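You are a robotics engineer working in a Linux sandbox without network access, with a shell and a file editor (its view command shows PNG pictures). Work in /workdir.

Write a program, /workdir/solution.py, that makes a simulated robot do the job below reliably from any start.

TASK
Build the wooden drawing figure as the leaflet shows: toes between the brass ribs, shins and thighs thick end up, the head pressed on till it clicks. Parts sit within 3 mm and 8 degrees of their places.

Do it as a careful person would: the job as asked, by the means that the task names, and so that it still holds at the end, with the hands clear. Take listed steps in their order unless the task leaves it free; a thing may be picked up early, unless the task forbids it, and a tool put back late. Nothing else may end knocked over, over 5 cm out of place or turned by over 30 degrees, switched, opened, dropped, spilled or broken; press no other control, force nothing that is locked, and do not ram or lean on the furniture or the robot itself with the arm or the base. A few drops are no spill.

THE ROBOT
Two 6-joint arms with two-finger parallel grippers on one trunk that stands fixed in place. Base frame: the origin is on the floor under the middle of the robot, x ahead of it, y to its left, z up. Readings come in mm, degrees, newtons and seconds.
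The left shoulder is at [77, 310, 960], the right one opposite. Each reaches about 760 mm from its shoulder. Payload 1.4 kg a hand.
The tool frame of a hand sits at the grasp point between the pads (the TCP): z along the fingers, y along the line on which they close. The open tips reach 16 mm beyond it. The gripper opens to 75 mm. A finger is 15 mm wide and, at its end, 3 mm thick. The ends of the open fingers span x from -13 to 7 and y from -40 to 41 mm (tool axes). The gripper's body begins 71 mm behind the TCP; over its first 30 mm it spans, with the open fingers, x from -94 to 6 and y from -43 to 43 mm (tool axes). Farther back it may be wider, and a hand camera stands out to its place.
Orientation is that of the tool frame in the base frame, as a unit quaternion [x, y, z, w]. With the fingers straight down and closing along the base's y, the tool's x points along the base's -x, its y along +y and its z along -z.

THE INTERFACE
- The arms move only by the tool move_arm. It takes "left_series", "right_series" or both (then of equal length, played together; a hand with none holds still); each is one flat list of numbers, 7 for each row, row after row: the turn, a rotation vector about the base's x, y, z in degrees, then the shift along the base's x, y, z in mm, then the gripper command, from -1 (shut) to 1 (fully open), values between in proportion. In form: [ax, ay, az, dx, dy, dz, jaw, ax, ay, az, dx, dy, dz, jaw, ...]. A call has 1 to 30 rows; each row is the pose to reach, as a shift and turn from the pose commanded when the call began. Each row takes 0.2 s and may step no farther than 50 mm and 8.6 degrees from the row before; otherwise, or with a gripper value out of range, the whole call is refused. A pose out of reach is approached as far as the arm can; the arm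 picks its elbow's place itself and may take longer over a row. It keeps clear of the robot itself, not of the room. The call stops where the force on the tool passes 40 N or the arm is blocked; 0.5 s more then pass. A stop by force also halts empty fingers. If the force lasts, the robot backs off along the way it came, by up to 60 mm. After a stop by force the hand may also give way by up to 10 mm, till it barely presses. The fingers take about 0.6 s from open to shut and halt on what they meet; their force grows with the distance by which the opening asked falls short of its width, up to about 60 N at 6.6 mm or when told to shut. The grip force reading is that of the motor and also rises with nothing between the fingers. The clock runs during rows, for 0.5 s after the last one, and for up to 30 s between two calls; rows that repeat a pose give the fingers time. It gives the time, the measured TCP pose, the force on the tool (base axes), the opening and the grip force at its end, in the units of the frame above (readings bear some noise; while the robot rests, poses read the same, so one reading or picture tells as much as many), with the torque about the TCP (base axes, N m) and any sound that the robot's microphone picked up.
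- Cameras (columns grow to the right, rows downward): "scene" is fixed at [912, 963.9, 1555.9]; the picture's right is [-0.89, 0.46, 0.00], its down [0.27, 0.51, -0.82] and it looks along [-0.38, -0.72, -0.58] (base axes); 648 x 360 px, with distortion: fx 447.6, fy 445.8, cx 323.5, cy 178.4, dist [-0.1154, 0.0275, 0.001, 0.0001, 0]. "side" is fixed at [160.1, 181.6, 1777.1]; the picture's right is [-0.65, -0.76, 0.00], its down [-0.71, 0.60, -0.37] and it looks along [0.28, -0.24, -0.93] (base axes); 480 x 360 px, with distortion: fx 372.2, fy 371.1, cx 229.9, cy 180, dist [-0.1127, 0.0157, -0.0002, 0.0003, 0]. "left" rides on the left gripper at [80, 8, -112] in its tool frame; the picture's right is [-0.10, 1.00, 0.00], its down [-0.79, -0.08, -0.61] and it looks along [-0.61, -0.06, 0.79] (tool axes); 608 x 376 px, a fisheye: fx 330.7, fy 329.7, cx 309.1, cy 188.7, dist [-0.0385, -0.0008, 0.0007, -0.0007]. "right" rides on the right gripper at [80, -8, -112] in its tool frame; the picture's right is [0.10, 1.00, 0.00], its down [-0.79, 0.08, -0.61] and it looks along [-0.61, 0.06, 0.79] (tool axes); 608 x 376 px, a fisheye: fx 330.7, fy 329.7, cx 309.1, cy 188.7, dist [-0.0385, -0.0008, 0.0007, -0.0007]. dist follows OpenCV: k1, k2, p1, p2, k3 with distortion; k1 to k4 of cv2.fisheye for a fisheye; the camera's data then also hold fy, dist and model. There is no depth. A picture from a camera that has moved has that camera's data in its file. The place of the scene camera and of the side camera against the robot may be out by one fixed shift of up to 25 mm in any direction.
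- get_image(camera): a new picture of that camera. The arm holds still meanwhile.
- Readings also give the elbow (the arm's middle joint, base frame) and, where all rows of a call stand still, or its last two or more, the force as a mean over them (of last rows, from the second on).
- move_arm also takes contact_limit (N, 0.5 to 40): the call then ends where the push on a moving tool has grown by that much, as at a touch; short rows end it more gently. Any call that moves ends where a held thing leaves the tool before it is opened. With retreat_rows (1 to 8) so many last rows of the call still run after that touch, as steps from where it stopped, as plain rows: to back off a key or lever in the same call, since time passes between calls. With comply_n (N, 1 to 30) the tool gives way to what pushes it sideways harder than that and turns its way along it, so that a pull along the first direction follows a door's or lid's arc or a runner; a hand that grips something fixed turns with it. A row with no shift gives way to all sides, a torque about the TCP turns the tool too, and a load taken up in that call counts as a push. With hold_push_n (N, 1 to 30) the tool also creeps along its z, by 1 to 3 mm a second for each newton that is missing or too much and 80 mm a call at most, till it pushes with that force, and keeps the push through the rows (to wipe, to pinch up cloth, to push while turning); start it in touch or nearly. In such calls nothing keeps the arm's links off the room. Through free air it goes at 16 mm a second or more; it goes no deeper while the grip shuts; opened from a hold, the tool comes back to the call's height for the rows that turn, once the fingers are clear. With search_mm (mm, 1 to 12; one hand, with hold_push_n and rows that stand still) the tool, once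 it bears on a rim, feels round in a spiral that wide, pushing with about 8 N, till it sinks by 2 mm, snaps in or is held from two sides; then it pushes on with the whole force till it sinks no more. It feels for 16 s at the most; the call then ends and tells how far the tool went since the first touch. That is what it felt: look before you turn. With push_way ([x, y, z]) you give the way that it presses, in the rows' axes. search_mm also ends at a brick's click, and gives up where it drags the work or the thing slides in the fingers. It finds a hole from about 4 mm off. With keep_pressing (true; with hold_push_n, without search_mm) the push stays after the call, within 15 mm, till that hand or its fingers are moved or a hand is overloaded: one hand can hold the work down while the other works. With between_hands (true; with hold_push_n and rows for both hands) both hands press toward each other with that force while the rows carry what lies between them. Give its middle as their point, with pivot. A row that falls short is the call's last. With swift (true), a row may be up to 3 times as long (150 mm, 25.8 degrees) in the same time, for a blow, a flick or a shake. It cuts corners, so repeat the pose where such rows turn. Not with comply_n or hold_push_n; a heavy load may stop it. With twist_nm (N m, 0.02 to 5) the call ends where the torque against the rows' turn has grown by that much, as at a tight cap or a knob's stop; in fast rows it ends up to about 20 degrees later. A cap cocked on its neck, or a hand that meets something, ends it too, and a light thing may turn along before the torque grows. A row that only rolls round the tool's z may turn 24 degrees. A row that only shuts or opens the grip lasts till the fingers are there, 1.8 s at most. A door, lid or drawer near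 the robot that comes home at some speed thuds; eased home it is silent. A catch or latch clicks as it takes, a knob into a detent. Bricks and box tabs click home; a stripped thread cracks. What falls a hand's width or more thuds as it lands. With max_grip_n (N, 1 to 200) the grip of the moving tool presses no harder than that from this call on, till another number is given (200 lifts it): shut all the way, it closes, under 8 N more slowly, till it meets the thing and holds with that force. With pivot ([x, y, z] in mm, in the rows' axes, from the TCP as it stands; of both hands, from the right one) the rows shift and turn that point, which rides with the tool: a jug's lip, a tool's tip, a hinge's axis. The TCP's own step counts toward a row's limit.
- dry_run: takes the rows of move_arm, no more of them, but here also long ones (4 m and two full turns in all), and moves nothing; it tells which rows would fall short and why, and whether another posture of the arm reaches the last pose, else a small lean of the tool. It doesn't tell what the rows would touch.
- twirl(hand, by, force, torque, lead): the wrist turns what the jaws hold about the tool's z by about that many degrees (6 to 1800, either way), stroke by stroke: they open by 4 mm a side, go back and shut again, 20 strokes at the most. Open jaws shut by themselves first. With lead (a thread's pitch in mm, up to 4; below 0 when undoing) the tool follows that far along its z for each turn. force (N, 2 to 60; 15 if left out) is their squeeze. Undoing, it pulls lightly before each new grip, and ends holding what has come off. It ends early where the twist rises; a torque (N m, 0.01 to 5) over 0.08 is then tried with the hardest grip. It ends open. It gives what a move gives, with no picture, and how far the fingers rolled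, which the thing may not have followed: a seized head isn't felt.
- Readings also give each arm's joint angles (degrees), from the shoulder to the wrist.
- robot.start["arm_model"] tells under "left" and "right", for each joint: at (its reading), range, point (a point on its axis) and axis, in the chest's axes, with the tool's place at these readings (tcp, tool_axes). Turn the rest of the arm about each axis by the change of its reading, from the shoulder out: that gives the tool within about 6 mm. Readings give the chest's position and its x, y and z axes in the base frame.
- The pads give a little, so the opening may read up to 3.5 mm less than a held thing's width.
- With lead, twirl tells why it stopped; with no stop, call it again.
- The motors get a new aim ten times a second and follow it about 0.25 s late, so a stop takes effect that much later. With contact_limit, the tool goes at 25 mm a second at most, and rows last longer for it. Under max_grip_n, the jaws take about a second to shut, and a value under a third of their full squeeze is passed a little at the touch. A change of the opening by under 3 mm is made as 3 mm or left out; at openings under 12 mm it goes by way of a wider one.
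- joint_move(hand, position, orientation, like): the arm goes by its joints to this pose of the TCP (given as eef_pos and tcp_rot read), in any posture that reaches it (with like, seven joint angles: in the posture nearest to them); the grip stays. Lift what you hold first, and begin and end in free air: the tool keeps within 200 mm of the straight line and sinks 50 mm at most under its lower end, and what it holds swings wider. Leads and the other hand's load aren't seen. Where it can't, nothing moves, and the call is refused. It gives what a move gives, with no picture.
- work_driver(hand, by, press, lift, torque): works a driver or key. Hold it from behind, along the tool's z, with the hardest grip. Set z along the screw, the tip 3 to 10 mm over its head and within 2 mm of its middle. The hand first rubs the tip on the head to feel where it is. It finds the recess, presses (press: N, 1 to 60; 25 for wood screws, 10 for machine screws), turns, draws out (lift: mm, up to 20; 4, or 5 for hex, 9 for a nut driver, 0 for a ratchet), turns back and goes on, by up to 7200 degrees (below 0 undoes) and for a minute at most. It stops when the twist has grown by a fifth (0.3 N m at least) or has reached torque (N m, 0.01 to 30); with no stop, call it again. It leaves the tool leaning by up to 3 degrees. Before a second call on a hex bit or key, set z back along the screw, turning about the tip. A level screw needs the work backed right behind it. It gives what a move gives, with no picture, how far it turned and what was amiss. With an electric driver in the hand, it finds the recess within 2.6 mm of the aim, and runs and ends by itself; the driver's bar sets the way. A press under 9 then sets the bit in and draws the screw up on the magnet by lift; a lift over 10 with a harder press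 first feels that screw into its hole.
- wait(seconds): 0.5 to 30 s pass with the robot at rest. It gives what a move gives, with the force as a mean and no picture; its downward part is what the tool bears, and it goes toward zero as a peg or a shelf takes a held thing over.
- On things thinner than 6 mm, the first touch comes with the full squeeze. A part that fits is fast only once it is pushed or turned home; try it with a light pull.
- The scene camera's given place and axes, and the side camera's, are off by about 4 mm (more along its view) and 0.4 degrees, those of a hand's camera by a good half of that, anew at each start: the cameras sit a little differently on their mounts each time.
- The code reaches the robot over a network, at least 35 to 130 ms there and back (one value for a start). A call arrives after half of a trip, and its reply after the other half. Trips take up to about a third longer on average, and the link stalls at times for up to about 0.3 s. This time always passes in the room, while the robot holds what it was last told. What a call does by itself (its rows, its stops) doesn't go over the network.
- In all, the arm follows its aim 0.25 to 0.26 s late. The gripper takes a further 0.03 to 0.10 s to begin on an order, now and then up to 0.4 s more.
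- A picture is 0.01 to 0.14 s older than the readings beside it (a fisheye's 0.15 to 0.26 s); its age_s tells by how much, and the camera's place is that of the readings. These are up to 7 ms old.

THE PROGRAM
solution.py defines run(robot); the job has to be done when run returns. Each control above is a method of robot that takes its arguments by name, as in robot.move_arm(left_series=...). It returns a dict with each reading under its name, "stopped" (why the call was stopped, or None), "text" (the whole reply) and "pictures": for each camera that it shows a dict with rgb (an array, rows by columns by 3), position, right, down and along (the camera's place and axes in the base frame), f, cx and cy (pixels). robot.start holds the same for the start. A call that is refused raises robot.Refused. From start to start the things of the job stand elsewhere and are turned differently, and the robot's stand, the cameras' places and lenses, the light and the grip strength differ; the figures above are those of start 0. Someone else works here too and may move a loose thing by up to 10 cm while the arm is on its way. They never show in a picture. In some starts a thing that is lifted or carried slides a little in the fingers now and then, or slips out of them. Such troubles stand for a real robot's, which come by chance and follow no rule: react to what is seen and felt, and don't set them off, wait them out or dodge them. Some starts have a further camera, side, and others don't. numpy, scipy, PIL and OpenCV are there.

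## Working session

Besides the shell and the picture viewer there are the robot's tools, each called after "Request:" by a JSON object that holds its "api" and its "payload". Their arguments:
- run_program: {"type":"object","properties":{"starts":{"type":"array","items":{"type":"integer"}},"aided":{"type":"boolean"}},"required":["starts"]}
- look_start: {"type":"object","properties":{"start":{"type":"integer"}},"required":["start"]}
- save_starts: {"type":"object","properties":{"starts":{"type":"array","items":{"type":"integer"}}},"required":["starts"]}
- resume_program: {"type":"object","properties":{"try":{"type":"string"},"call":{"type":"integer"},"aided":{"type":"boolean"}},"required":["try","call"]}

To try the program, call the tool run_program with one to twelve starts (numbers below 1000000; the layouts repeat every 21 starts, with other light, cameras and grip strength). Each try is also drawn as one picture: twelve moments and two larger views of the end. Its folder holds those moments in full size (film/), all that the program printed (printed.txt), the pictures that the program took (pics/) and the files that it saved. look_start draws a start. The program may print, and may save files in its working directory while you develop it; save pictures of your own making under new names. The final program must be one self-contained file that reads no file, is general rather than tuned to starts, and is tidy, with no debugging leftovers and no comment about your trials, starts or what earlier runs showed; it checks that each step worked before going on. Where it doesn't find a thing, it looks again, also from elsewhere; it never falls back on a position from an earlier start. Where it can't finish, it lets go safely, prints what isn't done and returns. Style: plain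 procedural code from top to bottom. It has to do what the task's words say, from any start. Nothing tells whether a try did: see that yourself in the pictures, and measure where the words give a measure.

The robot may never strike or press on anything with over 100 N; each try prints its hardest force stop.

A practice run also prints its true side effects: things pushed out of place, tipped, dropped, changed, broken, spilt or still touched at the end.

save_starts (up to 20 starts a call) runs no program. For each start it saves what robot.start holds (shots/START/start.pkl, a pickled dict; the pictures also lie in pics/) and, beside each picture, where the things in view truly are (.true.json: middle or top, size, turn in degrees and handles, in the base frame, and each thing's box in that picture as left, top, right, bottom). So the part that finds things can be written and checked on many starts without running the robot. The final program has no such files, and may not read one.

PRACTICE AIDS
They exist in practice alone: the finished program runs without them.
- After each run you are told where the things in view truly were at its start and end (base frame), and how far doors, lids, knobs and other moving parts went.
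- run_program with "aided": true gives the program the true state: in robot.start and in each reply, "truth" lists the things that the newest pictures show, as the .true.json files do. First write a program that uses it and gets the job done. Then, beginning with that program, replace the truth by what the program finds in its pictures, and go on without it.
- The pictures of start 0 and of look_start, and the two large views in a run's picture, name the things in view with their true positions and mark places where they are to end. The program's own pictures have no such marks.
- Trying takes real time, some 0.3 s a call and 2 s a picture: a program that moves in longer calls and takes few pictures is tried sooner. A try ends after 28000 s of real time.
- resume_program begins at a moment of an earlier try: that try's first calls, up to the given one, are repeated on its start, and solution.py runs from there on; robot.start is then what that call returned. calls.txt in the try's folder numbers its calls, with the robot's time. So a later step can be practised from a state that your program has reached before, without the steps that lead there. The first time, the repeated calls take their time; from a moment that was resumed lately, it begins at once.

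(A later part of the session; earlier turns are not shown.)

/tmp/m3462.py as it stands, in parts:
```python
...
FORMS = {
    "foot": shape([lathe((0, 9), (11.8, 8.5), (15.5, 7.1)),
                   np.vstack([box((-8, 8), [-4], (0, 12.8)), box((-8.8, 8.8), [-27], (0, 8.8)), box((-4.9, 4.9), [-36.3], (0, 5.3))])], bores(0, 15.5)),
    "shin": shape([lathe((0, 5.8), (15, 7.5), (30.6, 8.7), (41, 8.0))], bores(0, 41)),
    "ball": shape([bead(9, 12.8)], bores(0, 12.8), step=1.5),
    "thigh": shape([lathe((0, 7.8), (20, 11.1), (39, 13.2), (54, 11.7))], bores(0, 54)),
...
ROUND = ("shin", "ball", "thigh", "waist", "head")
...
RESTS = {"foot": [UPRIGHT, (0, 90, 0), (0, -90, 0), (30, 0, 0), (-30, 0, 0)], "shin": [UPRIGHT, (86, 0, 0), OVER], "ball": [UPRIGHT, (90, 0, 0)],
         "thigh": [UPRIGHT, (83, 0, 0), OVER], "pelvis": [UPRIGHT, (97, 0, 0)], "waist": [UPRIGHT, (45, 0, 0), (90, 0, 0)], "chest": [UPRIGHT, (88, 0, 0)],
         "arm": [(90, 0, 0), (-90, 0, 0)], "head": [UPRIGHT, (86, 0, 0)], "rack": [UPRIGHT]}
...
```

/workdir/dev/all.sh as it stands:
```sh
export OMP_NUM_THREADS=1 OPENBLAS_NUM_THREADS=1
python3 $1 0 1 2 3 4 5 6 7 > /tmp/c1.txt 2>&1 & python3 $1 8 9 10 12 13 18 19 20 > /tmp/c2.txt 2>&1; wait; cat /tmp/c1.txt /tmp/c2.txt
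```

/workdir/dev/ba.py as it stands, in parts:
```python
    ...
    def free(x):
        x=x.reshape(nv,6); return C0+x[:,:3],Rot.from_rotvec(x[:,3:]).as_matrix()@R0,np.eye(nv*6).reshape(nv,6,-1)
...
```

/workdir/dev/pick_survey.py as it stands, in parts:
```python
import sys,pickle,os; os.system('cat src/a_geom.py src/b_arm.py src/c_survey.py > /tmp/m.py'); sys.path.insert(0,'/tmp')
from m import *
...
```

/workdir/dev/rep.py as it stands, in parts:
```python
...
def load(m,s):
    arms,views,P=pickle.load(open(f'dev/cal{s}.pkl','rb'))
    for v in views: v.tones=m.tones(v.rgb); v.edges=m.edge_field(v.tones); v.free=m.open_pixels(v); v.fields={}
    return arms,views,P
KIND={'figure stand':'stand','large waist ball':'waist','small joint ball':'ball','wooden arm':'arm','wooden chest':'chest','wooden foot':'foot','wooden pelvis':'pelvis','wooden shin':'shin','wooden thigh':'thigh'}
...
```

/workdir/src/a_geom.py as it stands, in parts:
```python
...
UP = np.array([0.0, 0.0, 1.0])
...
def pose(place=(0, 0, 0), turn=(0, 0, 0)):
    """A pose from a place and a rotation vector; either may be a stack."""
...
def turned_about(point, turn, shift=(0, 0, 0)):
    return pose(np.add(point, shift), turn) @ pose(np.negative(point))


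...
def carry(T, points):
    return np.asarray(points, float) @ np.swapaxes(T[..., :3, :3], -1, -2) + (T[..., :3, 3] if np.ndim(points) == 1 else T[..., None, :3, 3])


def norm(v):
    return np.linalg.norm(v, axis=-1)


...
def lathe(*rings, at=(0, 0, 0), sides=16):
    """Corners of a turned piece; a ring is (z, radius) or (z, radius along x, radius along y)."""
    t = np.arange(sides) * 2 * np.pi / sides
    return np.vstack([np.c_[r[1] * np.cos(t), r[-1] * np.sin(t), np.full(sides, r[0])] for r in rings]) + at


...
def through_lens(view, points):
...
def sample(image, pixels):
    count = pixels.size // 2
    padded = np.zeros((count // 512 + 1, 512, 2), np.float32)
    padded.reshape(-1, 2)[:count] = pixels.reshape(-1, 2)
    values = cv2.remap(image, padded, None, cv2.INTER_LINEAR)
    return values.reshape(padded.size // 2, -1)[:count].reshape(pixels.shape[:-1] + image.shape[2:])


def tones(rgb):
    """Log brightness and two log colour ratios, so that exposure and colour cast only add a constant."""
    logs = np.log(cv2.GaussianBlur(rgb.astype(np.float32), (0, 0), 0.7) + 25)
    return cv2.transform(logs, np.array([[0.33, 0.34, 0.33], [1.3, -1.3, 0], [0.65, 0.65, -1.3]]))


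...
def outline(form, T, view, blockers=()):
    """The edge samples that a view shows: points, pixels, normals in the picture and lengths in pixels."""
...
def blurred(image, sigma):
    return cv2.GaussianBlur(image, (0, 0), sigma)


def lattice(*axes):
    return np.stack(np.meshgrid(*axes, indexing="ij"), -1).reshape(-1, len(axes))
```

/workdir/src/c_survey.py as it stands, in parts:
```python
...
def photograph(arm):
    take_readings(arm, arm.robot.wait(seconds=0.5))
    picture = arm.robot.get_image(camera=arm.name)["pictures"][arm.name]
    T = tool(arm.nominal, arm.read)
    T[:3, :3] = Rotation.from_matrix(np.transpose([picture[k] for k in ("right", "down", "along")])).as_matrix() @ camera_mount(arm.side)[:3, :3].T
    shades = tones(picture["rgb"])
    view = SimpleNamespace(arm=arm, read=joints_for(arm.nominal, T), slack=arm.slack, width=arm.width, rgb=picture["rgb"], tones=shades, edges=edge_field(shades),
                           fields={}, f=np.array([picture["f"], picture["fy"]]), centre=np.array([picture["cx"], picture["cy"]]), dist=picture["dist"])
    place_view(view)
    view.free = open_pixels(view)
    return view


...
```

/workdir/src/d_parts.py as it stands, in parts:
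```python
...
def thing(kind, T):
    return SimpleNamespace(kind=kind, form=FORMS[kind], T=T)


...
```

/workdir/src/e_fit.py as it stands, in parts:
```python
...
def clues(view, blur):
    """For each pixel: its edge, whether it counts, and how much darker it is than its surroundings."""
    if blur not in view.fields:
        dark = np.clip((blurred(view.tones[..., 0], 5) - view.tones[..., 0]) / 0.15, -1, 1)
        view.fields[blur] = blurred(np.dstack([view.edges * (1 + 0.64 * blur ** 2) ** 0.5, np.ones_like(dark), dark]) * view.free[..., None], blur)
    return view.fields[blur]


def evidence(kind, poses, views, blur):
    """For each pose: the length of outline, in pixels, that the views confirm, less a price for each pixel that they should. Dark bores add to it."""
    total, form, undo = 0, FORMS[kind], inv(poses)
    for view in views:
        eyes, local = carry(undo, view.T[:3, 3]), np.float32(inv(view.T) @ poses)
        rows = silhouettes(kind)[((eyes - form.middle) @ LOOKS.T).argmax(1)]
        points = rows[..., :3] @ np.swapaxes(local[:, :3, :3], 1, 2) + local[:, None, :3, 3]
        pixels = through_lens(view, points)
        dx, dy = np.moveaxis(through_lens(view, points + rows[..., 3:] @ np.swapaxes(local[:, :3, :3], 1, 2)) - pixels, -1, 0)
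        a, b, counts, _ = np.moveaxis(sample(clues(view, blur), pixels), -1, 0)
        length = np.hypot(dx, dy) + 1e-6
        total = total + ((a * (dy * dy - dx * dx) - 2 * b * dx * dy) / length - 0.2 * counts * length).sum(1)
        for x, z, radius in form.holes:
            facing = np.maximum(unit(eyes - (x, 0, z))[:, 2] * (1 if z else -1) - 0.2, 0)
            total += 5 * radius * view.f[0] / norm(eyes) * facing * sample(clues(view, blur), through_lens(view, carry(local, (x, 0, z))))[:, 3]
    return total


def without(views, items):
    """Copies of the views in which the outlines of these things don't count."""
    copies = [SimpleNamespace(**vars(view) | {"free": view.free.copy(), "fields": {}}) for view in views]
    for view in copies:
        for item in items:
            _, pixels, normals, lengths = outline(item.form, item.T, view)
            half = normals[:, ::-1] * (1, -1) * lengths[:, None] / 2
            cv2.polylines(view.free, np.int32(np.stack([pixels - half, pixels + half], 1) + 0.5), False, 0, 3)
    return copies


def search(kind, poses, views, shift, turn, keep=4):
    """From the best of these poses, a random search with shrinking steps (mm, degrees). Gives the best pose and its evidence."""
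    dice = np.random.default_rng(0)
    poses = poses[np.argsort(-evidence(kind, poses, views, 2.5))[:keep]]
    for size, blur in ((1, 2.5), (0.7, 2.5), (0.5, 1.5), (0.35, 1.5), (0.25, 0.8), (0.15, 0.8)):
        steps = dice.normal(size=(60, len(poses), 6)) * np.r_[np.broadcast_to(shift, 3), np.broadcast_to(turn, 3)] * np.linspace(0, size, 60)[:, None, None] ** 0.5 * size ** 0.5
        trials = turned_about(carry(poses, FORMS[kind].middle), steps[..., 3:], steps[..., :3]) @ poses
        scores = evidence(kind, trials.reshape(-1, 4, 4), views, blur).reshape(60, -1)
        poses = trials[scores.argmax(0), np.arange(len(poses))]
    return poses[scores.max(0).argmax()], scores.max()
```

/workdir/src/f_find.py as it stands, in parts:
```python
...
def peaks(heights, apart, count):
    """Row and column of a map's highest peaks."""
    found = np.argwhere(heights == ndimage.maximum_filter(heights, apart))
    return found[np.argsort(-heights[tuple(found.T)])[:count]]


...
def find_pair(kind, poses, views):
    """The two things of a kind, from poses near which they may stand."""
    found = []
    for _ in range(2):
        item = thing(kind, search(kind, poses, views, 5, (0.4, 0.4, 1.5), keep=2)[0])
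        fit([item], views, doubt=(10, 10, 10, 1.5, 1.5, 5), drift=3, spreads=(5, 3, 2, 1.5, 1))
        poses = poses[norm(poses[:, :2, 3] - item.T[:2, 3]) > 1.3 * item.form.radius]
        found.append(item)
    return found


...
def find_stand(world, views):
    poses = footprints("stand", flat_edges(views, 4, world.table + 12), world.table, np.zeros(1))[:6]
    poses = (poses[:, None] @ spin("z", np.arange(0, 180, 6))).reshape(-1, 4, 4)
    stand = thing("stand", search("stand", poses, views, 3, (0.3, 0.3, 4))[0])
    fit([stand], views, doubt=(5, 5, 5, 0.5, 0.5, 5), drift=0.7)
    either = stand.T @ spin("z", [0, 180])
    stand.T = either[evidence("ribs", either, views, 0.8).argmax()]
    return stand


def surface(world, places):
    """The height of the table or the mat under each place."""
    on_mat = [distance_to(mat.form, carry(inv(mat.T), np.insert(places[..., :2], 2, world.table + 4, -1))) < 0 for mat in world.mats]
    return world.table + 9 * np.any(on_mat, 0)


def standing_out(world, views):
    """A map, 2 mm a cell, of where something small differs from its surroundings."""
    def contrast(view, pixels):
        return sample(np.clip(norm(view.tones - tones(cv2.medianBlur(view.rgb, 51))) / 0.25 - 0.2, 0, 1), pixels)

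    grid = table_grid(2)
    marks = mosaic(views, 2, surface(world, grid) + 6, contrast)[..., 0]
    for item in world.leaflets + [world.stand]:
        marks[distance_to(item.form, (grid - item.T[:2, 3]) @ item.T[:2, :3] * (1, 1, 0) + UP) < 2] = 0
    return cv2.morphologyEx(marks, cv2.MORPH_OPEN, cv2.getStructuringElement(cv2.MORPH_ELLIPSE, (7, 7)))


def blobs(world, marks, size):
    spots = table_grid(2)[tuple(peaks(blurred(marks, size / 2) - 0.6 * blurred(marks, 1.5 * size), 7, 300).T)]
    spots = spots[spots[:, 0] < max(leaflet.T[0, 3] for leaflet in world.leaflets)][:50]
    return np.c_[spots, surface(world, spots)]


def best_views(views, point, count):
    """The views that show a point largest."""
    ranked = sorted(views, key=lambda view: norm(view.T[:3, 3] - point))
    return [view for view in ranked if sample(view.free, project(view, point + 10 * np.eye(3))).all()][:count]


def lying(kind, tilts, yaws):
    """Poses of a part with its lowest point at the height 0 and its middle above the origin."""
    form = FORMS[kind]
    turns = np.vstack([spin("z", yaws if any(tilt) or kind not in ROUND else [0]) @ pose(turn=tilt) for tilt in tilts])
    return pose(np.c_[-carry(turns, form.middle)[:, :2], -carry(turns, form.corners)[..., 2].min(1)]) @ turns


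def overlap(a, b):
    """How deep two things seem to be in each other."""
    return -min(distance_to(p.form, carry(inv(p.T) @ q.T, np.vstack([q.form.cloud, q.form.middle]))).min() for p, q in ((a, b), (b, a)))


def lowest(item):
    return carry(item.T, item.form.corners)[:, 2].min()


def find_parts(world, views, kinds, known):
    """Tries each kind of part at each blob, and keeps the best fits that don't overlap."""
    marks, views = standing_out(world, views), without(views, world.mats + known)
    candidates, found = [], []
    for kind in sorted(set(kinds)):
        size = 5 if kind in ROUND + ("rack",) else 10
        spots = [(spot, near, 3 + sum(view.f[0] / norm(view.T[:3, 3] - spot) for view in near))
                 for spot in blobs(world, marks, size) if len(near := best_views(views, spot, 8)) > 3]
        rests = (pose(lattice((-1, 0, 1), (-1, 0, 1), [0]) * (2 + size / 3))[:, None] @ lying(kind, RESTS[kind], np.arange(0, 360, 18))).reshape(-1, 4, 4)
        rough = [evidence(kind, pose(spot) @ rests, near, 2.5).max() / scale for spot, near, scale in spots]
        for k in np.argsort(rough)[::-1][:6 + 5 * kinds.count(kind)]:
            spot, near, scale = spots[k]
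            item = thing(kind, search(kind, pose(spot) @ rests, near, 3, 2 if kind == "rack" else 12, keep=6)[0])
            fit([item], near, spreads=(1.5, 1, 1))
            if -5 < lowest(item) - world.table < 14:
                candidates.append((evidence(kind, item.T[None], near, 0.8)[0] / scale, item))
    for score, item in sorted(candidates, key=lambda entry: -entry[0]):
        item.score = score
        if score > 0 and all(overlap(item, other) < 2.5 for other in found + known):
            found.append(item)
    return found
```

```bash
cd /workdir && python3 - <<'E'
s=open('src/e_fit.py').read()
s=s.replace('''    """For each pixel: its edge, whether it counts, and how much darker it is than its surroundings."""
    if blur not in view.fields:
        dark = np.clip((blurred(view.tones[..., 0], 5) - view.tones[..., 0]) / 0.15, -1, 1)
        view.fields[blur] = blurred(np.dstack([view.edges * (1 + 0.64 * blur ** 2) ** 0.5, np.ones_like(dark), dark]) * view.free[..., None], blur)
''','''    """For each pixel: its edge, blurred, whether it counts, and its brightness."""
    if blur not in view.fields:
        edges = blurred(view.edges * view.free[..., None], blur) * (1 + 0.64 * blur ** 2) ** 0.5
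        view.fields[blur] = np.dstack([edges, view.free, view.tones[..., 0]])
''')
s=s.replace('''            total += 5 * radius * view.f[0] / norm(eyes) * facing * sample(clues(view, blur), through_lens(view, carry(local, (x, 0, z))))[:, 3]
''','''            around = sample(clues(view, blur), through_lens(view, carry(local, lathe((z, 0), (z, radius + 2.2), at=(x, 0, 0), sides=5)[4:])))
            darker = np.clip((around[:, 1:, 3].mean(1) - around[:, 1:, 3].std(1) - around[:, 0, 3]) / 0.15, -1, 1)
            total += 4 * radius * view.f[0] / norm(eyes) * facing * darker * around[..., 2].min(1)
''')
a=s.index('def search(')
s=s[:a]+'''def search(kind, poses, views, shift, turn, keep=4):
    """A random search with shrinking steps (mm, degrees) for the best pose. The poses to begin with come in groups; the best of a few groups are tried."""
    def moved(steps):
        return turned_about(carry(poses, FORMS[kind].middle), steps[..., 3:], steps[..., :3]) @ poses

    dice, poses = np.random.default_rng(0), poses.reshape(len(poses), -1, 4, 4)
    scores = evidence(kind, poses.reshape(-1, 4, 4), views, 2).reshape(len(poses), -1)
    poses = poses[np.arange(len(poses)), scores.argmax(1)][np.argsort(-scores.max(1))[:keep]]
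    for size, blur in ((1, 2), (0.8, 2), (0.6, 1.3), (0.5, 1.3), (0.4, 1.3), (0.3, 0.8), (0.2, 0.8), (0.15, 0.8)):
        steps = size * dice.normal(size=(48, len(poses), 6)) * np.r_[np.broadcast_to(shift, 3), np.broadcast_to(turn, 3)]
        scores = evidence(kind, moved(steps).reshape(-1, 4, 4), views, blur).reshape(48, -1)
        poses = moved(np.take_along_axis(steps, np.argsort(-scores, 0)[:5, :, None], 0).mean(0))
    return poses[evidence(kind, poses, views, 0.8).argmax()]
'''
open('src/e_fit.py','w').write(s)
s=open('src/f_find.py').read()
s=s.replace("keep=2)[0])","keep=2))").replace("(0.3, 0.3, 4))[0])","(0.3, 0.3, 4)))")
a=s.index('def find_parts(')
s=s[:a]+'''def resting(world, kind, place, step):
    """Poses in which a part may rest near a place, grouped by how it is turned."""
    levels = np.unique(surface(world, place[:2] + lattice((-12, 12), (-12, 12))))
    places = lattice(place[0] + step * np.arange(-1, 2), place[1] + step * np.arange(-1, 2), levels)
    return pose(places) @ lying(kind)[:, None]


def find_parts(world, views, kinds, known):
    """Tries each kind of part at each blob, and keeps the best fits that don't overlap."""
    marks, views = standing_out(world, views), without(views, world.mats + known)
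    candidates, found = [], []
    for kind in sorted(set(kinds)):
        size = 5 if kind in ROUND + ("rack",) else 10
        spots = [(resting(world, kind, spot, 1 + 0.4 * size), near, 3 + sum(view.f[0] / norm(view.T[:3, 3] - spot) for view in near))
                 for spot in blobs(world, marks, size) if len(near := best_views(views, spot, 8)) > 3]
        rough = [evidence(kind, poses.reshape(-1, 4, 4), near[:5], 2).max() for poses, near, _ in spots]
        for k in np.argsort(rough)[::-1][:6 + 5 * kinds.count(kind)]:
            poses, near, scale = spots[k]
            item = thing(kind, search(kind, poses, near, 2, 2 if kind == "rack" else 9, keep=6))
            if -5 < lowest(item) - world.table < 14:
                candidates.append((evidence(kind, item.T[None], near, 0.8)[0] / scale, item))
    for score, item in sorted(candidates, key=lambda entry: -entry[0]):
        item.score = score
        if score > 0 and all(overlap(item, other) < 2.5 for other in found + known):
            found.append(item)
    return found
'''
s=s.replace("def lying(kind, tilts, yaws):","@cache\ndef lying(kind):").replace("yaws if any(tilt)","np.arange(0, 360, 18) if any(tilt)").replace("for tilt in tilts])","for tilt in RESTS[kind]])")
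s=s.replace("@ item.T[:2, :3] * (1, 1, 0) + UP) < 2] = 0","@ item.T[:2, :3] * (1, 1, 0) + UP) < 3] = 0")
s=s.replace("    spots = spots[spots[:, 0] < max(leaflet.T[0, 3] for leaflet in world.leaflets)][:50]\n","    spots = spots[(spots[:, 0] < max(leaflet.T[0, 3] for leaflet in world.leaflets)) & (marks_at > 0)][:50]\n".replace(" & (marks_at > 0)","").replace("(spots[:, 0] < max(leaflet.T[0, 3] for leaflet in world.leaflets))","spots[:, 0] < max(leaflet.T[0, 3] for leaflet in world.leaflets)"))
s=s.replace("        item.score = score\n","        item.score = score\n")
open('src/f_find.py','w').write(s)
E
sh dev/all.sh dev/det1.py | sed 's/stand.*MISSED/MISSED/'
```

```text
start 0 t 6 19 MISSED [('foot', [474.0, 65.0])] 
    rack88(T1) pelvis58 thigh39 chest37 thigh36 foot32 shin24 shin23 ball19(T10/0) ball11 ball11 waist9 ball4 !!foot3([323. 764.]) !!shin1([ 317. -723.]) !!foot1([419. 560.]) !!shin1([680. 376.]) !!shin0([ 632. -341.]) !!thigh0([ 561. -341.])
start 1 t 6 19 MISSED [] 
    rack99(T0) pelvis54 thigh40 thigh37 chest31 shin26 foot26 head22(T80) shin21 foot19 ball12 ball11 ball9 waist7 ball5(T83/100) !!foot3([340. 657.]) !!shin1([622. 554.]) !!foot0([304. 790.])
start 2 t 6 18 MISSED [] 
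    rack99(T0) chest52 pelvis48 thigh43 foot35 thigh34 waist27(T8/180) shin27 shin24 foot22 ball18 !!pelvis12([ 365. -705.]) ball10 ball9 ball6 !!foot2([ 731. -605.])
start 3 t 7 19 MISSED [] 
    rack99(T1) pelvis54 chest45 thigh41 thigh36 waist34 foot33 shin28 shin25 foot23 ball10 ball10 ball8 ball8 !!foot5([ 308. -658.]) !!foot2([362. 605.]) !!shin1([311. 613.]) !!pelvis1([ 641. -466.])
start 4 t 6 18 MISSED [('foot', [452.0, 33.0])] 
    rack84(T0) chest66 pelvis45 thigh41 thigh40 shin30 foot27 shin24 head24(T0) waist22 ball19 ball11 ball11(T10/0) ball5(T79/122) !!pelvis4([ 639. -514.]) !!shin3([ 309. -719.]) !!pelvis2([ 601. -455.])
start 5 t 6 17 MISSED [] 
    rack100(T0) chest59 thigh42 pelvis38 foot34 foot33 shin32 thigh30 waist29 shin25 head24(T3) ball17 ball16 ball11 ball10 !!pelvis9([ 687. -511.]) !!pelvis7([ 649. -460.]) !!foot3([ 547. -703.]) !!foot2([336. 766.])
start 6 t 5 15 MISSED [('ball', [433.0, 224.0])] 
    rack96(T0) pelvis52 chest46 thigh43 thigh39 waist39 foot32 shin29 foot29 shin24 head20(T83) ball17 ball8 ball8 !!pelvis7([ 367. -745.]) !!foot6([ 542. -757.]) !!foot6([ 729. -758.]) !!shin4([641. 350.]) !!foot3([324. 756.])
start 7 t 5 15 MISSED [] 
    rack103(T0) chest56 pelvis53 thigh38 thigh37 shin29 foot27 waist24 shin23 head23(T3) foot19 ball15 ball12 ball11 ball11 !!pelvis6([ 738. -465.]) !!pelvis5([ 711. -409.])
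start 8 t 6 18 MISSED [('foot', [387.0, 260.0])] 
    rack122(T1) pelvis54 thigh43 thigh43 chest41 waist36 shin28 foot27 shin26 head26(T86) ball10 !!shin10(foot) ball9 ball9 !!pelvis8([ 360. -741.]) ball8 !!foot2([323. 750.]) !!ball1([ 630. -379.]) rack0(T1)
start 9 t 6 17 MISSED [('ball', [539.0, 178.0]), ('foot', [497.0, 47.0])] 
    rack72(T0) pelvis57 thigh42 thigh38 chest33 waist31 shin27 shin24 foot23 head22(T90) !!pelvis14([ 644. -511.]) ball11(T11/0) !!shin11(foot) ball9 ball9 !!foot4([295. 771.]) !!ball2(chest) !!foot1([ 524. -709.]) !!shin1([ 309. -723.])
start 10 t 6 18 MISSED [] 
    rack113(T0) pelvis65 chest46 thigh43 thigh35 foot29 shin25 foot25 shin22 ball18 head18(T80) waist18(T79/99) ball8 ball7(T89/0) ball6 !!foot5([ 547. -708.]) !!pelvis3([ 696. -513.]) !!ball1([ 634. -339.]) !!ball1([ 631. -439.])
start 12 t 6 19 MISSED [('ball', [407.0, 178.0])] 
    rack100(T0) pelvis53 thigh37 thigh36 chest35 foot30 waist30 foot29 shin29 shin24 head23(T1) ball14 ball10 ball9(T10/0) !!foot3([166. 719.]) !!thigh2([ 634. -322.]) !!pelvis2([ 742. -461.]) !!ball1([ 450. -499.])
start 13 t 6 17 MISSED [('ball', [436.0, 251.0]), ('ball', [649.0, 191.0])] 
    rack103(T0) chest54 pelvis50 thigh35 foot34 thigh33 foot29 head27(T84) shin24 shin22 !!pelvis16([ 743. -369.]) waist15 ball10 ball9 !!pelvis8([361. 669.]) !!pelvis8([462. 698.]) !!foot7(ball) !!shin2([529. 705.]) !!shin1([ 805. -398.])
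start 18 t 6 17 MISSED [] 
    rack92(T0) pelvis43 chest38 thigh35 shin25 thigh24 shin23 waist16 head15(T86) ball12(T11/0) ball10 foot8 foot8 ball8 !!pelvis7([625. 789.]) ball6 !!waist3([722. 805.]) !!shin2([ 725. -307.]) !!foot1([174. 655.])
start 19 t 6 16 MISSED [] 
    rack121(T0) pelvis52 thigh42 chest41 foot30 shin30 shin25 thigh24 foot23 head18(T84) waist17 !!pelvis12([ 739. -368.]) ball11(T12/0) ball10(T10/0) ball8 !!pelvis7([169. 605.]) ball5(T76/0) !!foot4([334. 810.]) !!pelvis4([516. 709.])
start 20 t 6 15 MISSED [] 
    rack97(T0) pelvis57 thigh44 thigh37 waist34 chest32 shin31 shin23 foot16 foot13 ball12 ball11 ball10 ball8(T88/0) !!foot5(chest) !!pelvis2([ 688. -418.]) !!shin1(foot) !!foot0([ 331. -608.]) !!foot0([322. 793.])
```

```bash
cd /workdir && python3 - <<'E'
s=open('src/e_fit.py').read()
s=s.replace('''        edges = blurred(view.edges * view.free[..., None], blur) * (1 + 0.64 * blur ** 2) ** 0.5
        view.fields[blur] = np.dstack([edges, view.free, view.tones[..., 0]])''','''        counts = view.free.copy()
        for item in view.known:
            _, pixels, normals, lengths = outline(item.form, item.T, view)
            half = normals[:, ::-1] * (1, -1) * lengths[:, None] / 2
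            cv2.polylines(counts, np.int32(np.stack([pixels - half, pixels + half], 1) + 0.5), False, 0, 2)
        edges = blurred(view.edges * counts[..., None], blur) * (1 + 0.64 * blur ** 2) ** 0.5
        view.fields[blur] = np.dstack([edges, counts, view.tones[..., 0]])''')
a=s.index('    copies = ['); b=s.index('def search(')
s=s[:a]+'''    return [SimpleNamespace(**vars(view) | {"known": items, "fields": {}}) for view in views]


'''+s[b:]
open('src/e_fit.py','w').write(s)
s=open('src/c_survey.py').read()
s=s.replace("fields={},","fields={}, known=[],")
open('src/c_survey.py','w').write(s)
s=open('dev/rep.py').read()
s=s.replace("v.fields={}\n","v.fields={}; v.known=[]\n")
open('dev/rep.py','w').write(s)
s=open('src/f_find.py').read()
s=s.replace("peaks(blurred(marks, size / 2) - 0.6 * blurred(marks, 1.5 * size), 7, 300)","peaks(blurred(marks, size / 2) - 0.6 * blurred(marks, 1.5 * size) - (marks < 0.2), 7, 300)")
open('src/f_find.py','w').write(s)
E
sh dev/all.sh dev/det1.py | sed 's/stand.*MISSED/MISSED/'
```

```text
start 0 t 5 17 MISSED [] 
    rack92(T1) pelvis59 thigh40 thigh37 chest35 foot32 foot25 shin24 shin23 head22(T86) ball19 ball11 ball11 waist10 ball4 !!foot3([323. 764.]) !!foot1([693. 377.]) !!foot1([419. 560.]) !!thigh0([ 563. -341.])
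start 1 t 5 17 MISSED [] 
    rack101(T0) pelvis54 thigh40 thigh39 chest32 shin26 foot26 foot24 head22(T81) shin21 ball12 ball11 ball9 waist6 ball4(T84/100) !!foot3([340. 657.]) !!shin3([626. 554.]) !!foot0([304. 790.])
start 2 t 6 17 MISSED [] 
    rack104(T0) chest53 pelvis48 thigh44 thigh36 foot35 waist27(T8/180) shin27 shin24 foot22 ball18 head17(T89) !!pelvis12([ 365. -705.]) ball10 ball9 ball7
start 3 t 5 17 MISSED [] 
    rack105(T1) pelvis55 chest48 thigh41 thigh37 waist34 foot33 shin28 shin25 foot23 head22(T85) ball11 ball10 ball8 ball8 !!foot5([ 308. -658.]) !!foot3(chest) !!foot2([362. 604.]) !!shin1([312. 612.])
start 4 t 5 15 MISSED [] 
    rack89(T0) chest66 pelvis46 thigh42 thigh41 shin30 foot27 shin25 head24(T1) waist22 ball18 foot14(T21/39) ball11 ball11(T10/0) ball5(T79/122) !!shin3([ 309. -719.]) !!foot1([ 591. -101.]) !!thigh0([ 513. -364.])
start 5 t 5 16 MISSED [] 
    rack106(T0) chest59 thigh42 pelvis40 foot34 foot33 thigh33 shin32 waist29 shin26 head25(T2) ball18(T10/0) ball16 ball11 ball10 !!pelvis6([ 687. -511.]) !!foot3([ 547. -703.]) !!foot2([336. 766.]) !!thigh1([ 568. -364.])
start 6 t 5 18 MISSED [] 
    rack105(T0) pelvis52 chest46 thigh43 thigh40 waist39 foot32 shin29 foot29 shin25 head21(T84) ball17 ball12(T17/0) ball8 ball8 !!pelvis7([ 367. -745.]) !!foot6([ 542. -757.]) !!foot6([ 728. -757.]) !!shin4([653. 352.])
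start 7 t 5 19 MISSED [] 
    rack110(T0) chest55 pelvis54 thigh40 thigh38 shin29 foot27 waist24 head23(T2) shin23 foot20 ball15 ball12 ball11 ball11 !!foot1([ 733. -507.])
start 8 t 5 17 MISSED [] 
    rack127(T1) pelvis54 thigh44 chest43 thigh43 waist35 shin28 foot27 head27(T86) shin27 foot18(T22/43) rack12(T1) ball10 ball9 ball9 !!pelvis8([ 360. -741.]) ball8 !!foot2([323. 749.])
start 9 t 5 16 MISSED [] 
    rack76(T0) pelvis57 thigh42 thigh38 chest33 waist31 shin27 shin26 foot24 head23(T88) foot23 ball11(T11/0) ball9 ball9 !!pelvis7([ 643. -512.]) ball5(T11/0) !!foot4([295. 772.]) !!ball2(chest) !!foot1([ 524. -709.])
start 10 t 6 17 MISSED [] 
    rack118(T0) pelvis64 chest47 thigh43 thigh36 foot29 shin25 foot25 shin21 head18(T83) ball18 waist18(T79/99) ball8 ball7(T89/0) !!foot5([ 547. -708.]) rack3(T0) ball3 !!foot3([690. 446.]) !!thigh1([ 583. -420.])
start 12 t 5 17 MISSED [] 
    rack105(T0) pelvis53 thigh38 thigh38 chest35 foot30 foot29 shin29 waist28(T11/0) shin25 head24(T4) ball14 ball10 ball9(T10/0) ball6(T80/122) !!foot3([166. 719.]) !!shin0([ 459. -503.])
start 13 t 5 15 MISSED [] 
    rack107(T1) chest53 pelvis51 thigh36 foot34 thigh33 foot29 head28(T84) shin24 shin22 waist14 !!pelvis12([ 786. -365.]) ball10(T12/0) ball10 ball9 !!pelvis8([361. 669.]) !!pelvis8([462. 698.]) ball4(T70/0) !!shin2([530. 705.])
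start 18 t 5 15 MISSED [] 
    rack97(T0) pelvis43 chest37 thigh36 shin25 thigh24 shin23 waist16 head16(T84) ball10 ball10 foot9 foot8 ball8 ball7 !!pelvis7([625. 789.]) !!waist2([723. 803.]) !!foot1([174. 655.]) !!foot1([323. 723.])
start 19 t 5 18 MISSED [] 
    rack126(T0) pelvis53 chest43 thigh43 foot30 shin30 thigh26 shin25 foot22 head19(T85) waist17 ball11(T12/0) ball10(T10/0) ball8 !!pelvis7([169. 604.]) ball5(T76/0) !!pelvis4([360. 650.]) !!foot4([334. 810.]) !!pelvis4([515. 709.])
start 20 t 5 19 MISSED [] 
    rack100(T0) pelvis60 thigh45 thigh39 waist34 chest32 shin31 shin23 foot20 head16(T83) foot16 ball12 ball11 ball10 ball8(T87/0) !!foot5(chest) !!foot1([673. 457.]) !!pelvis1([ 695. -420.]) !!foot0([ 331. -608.])
```

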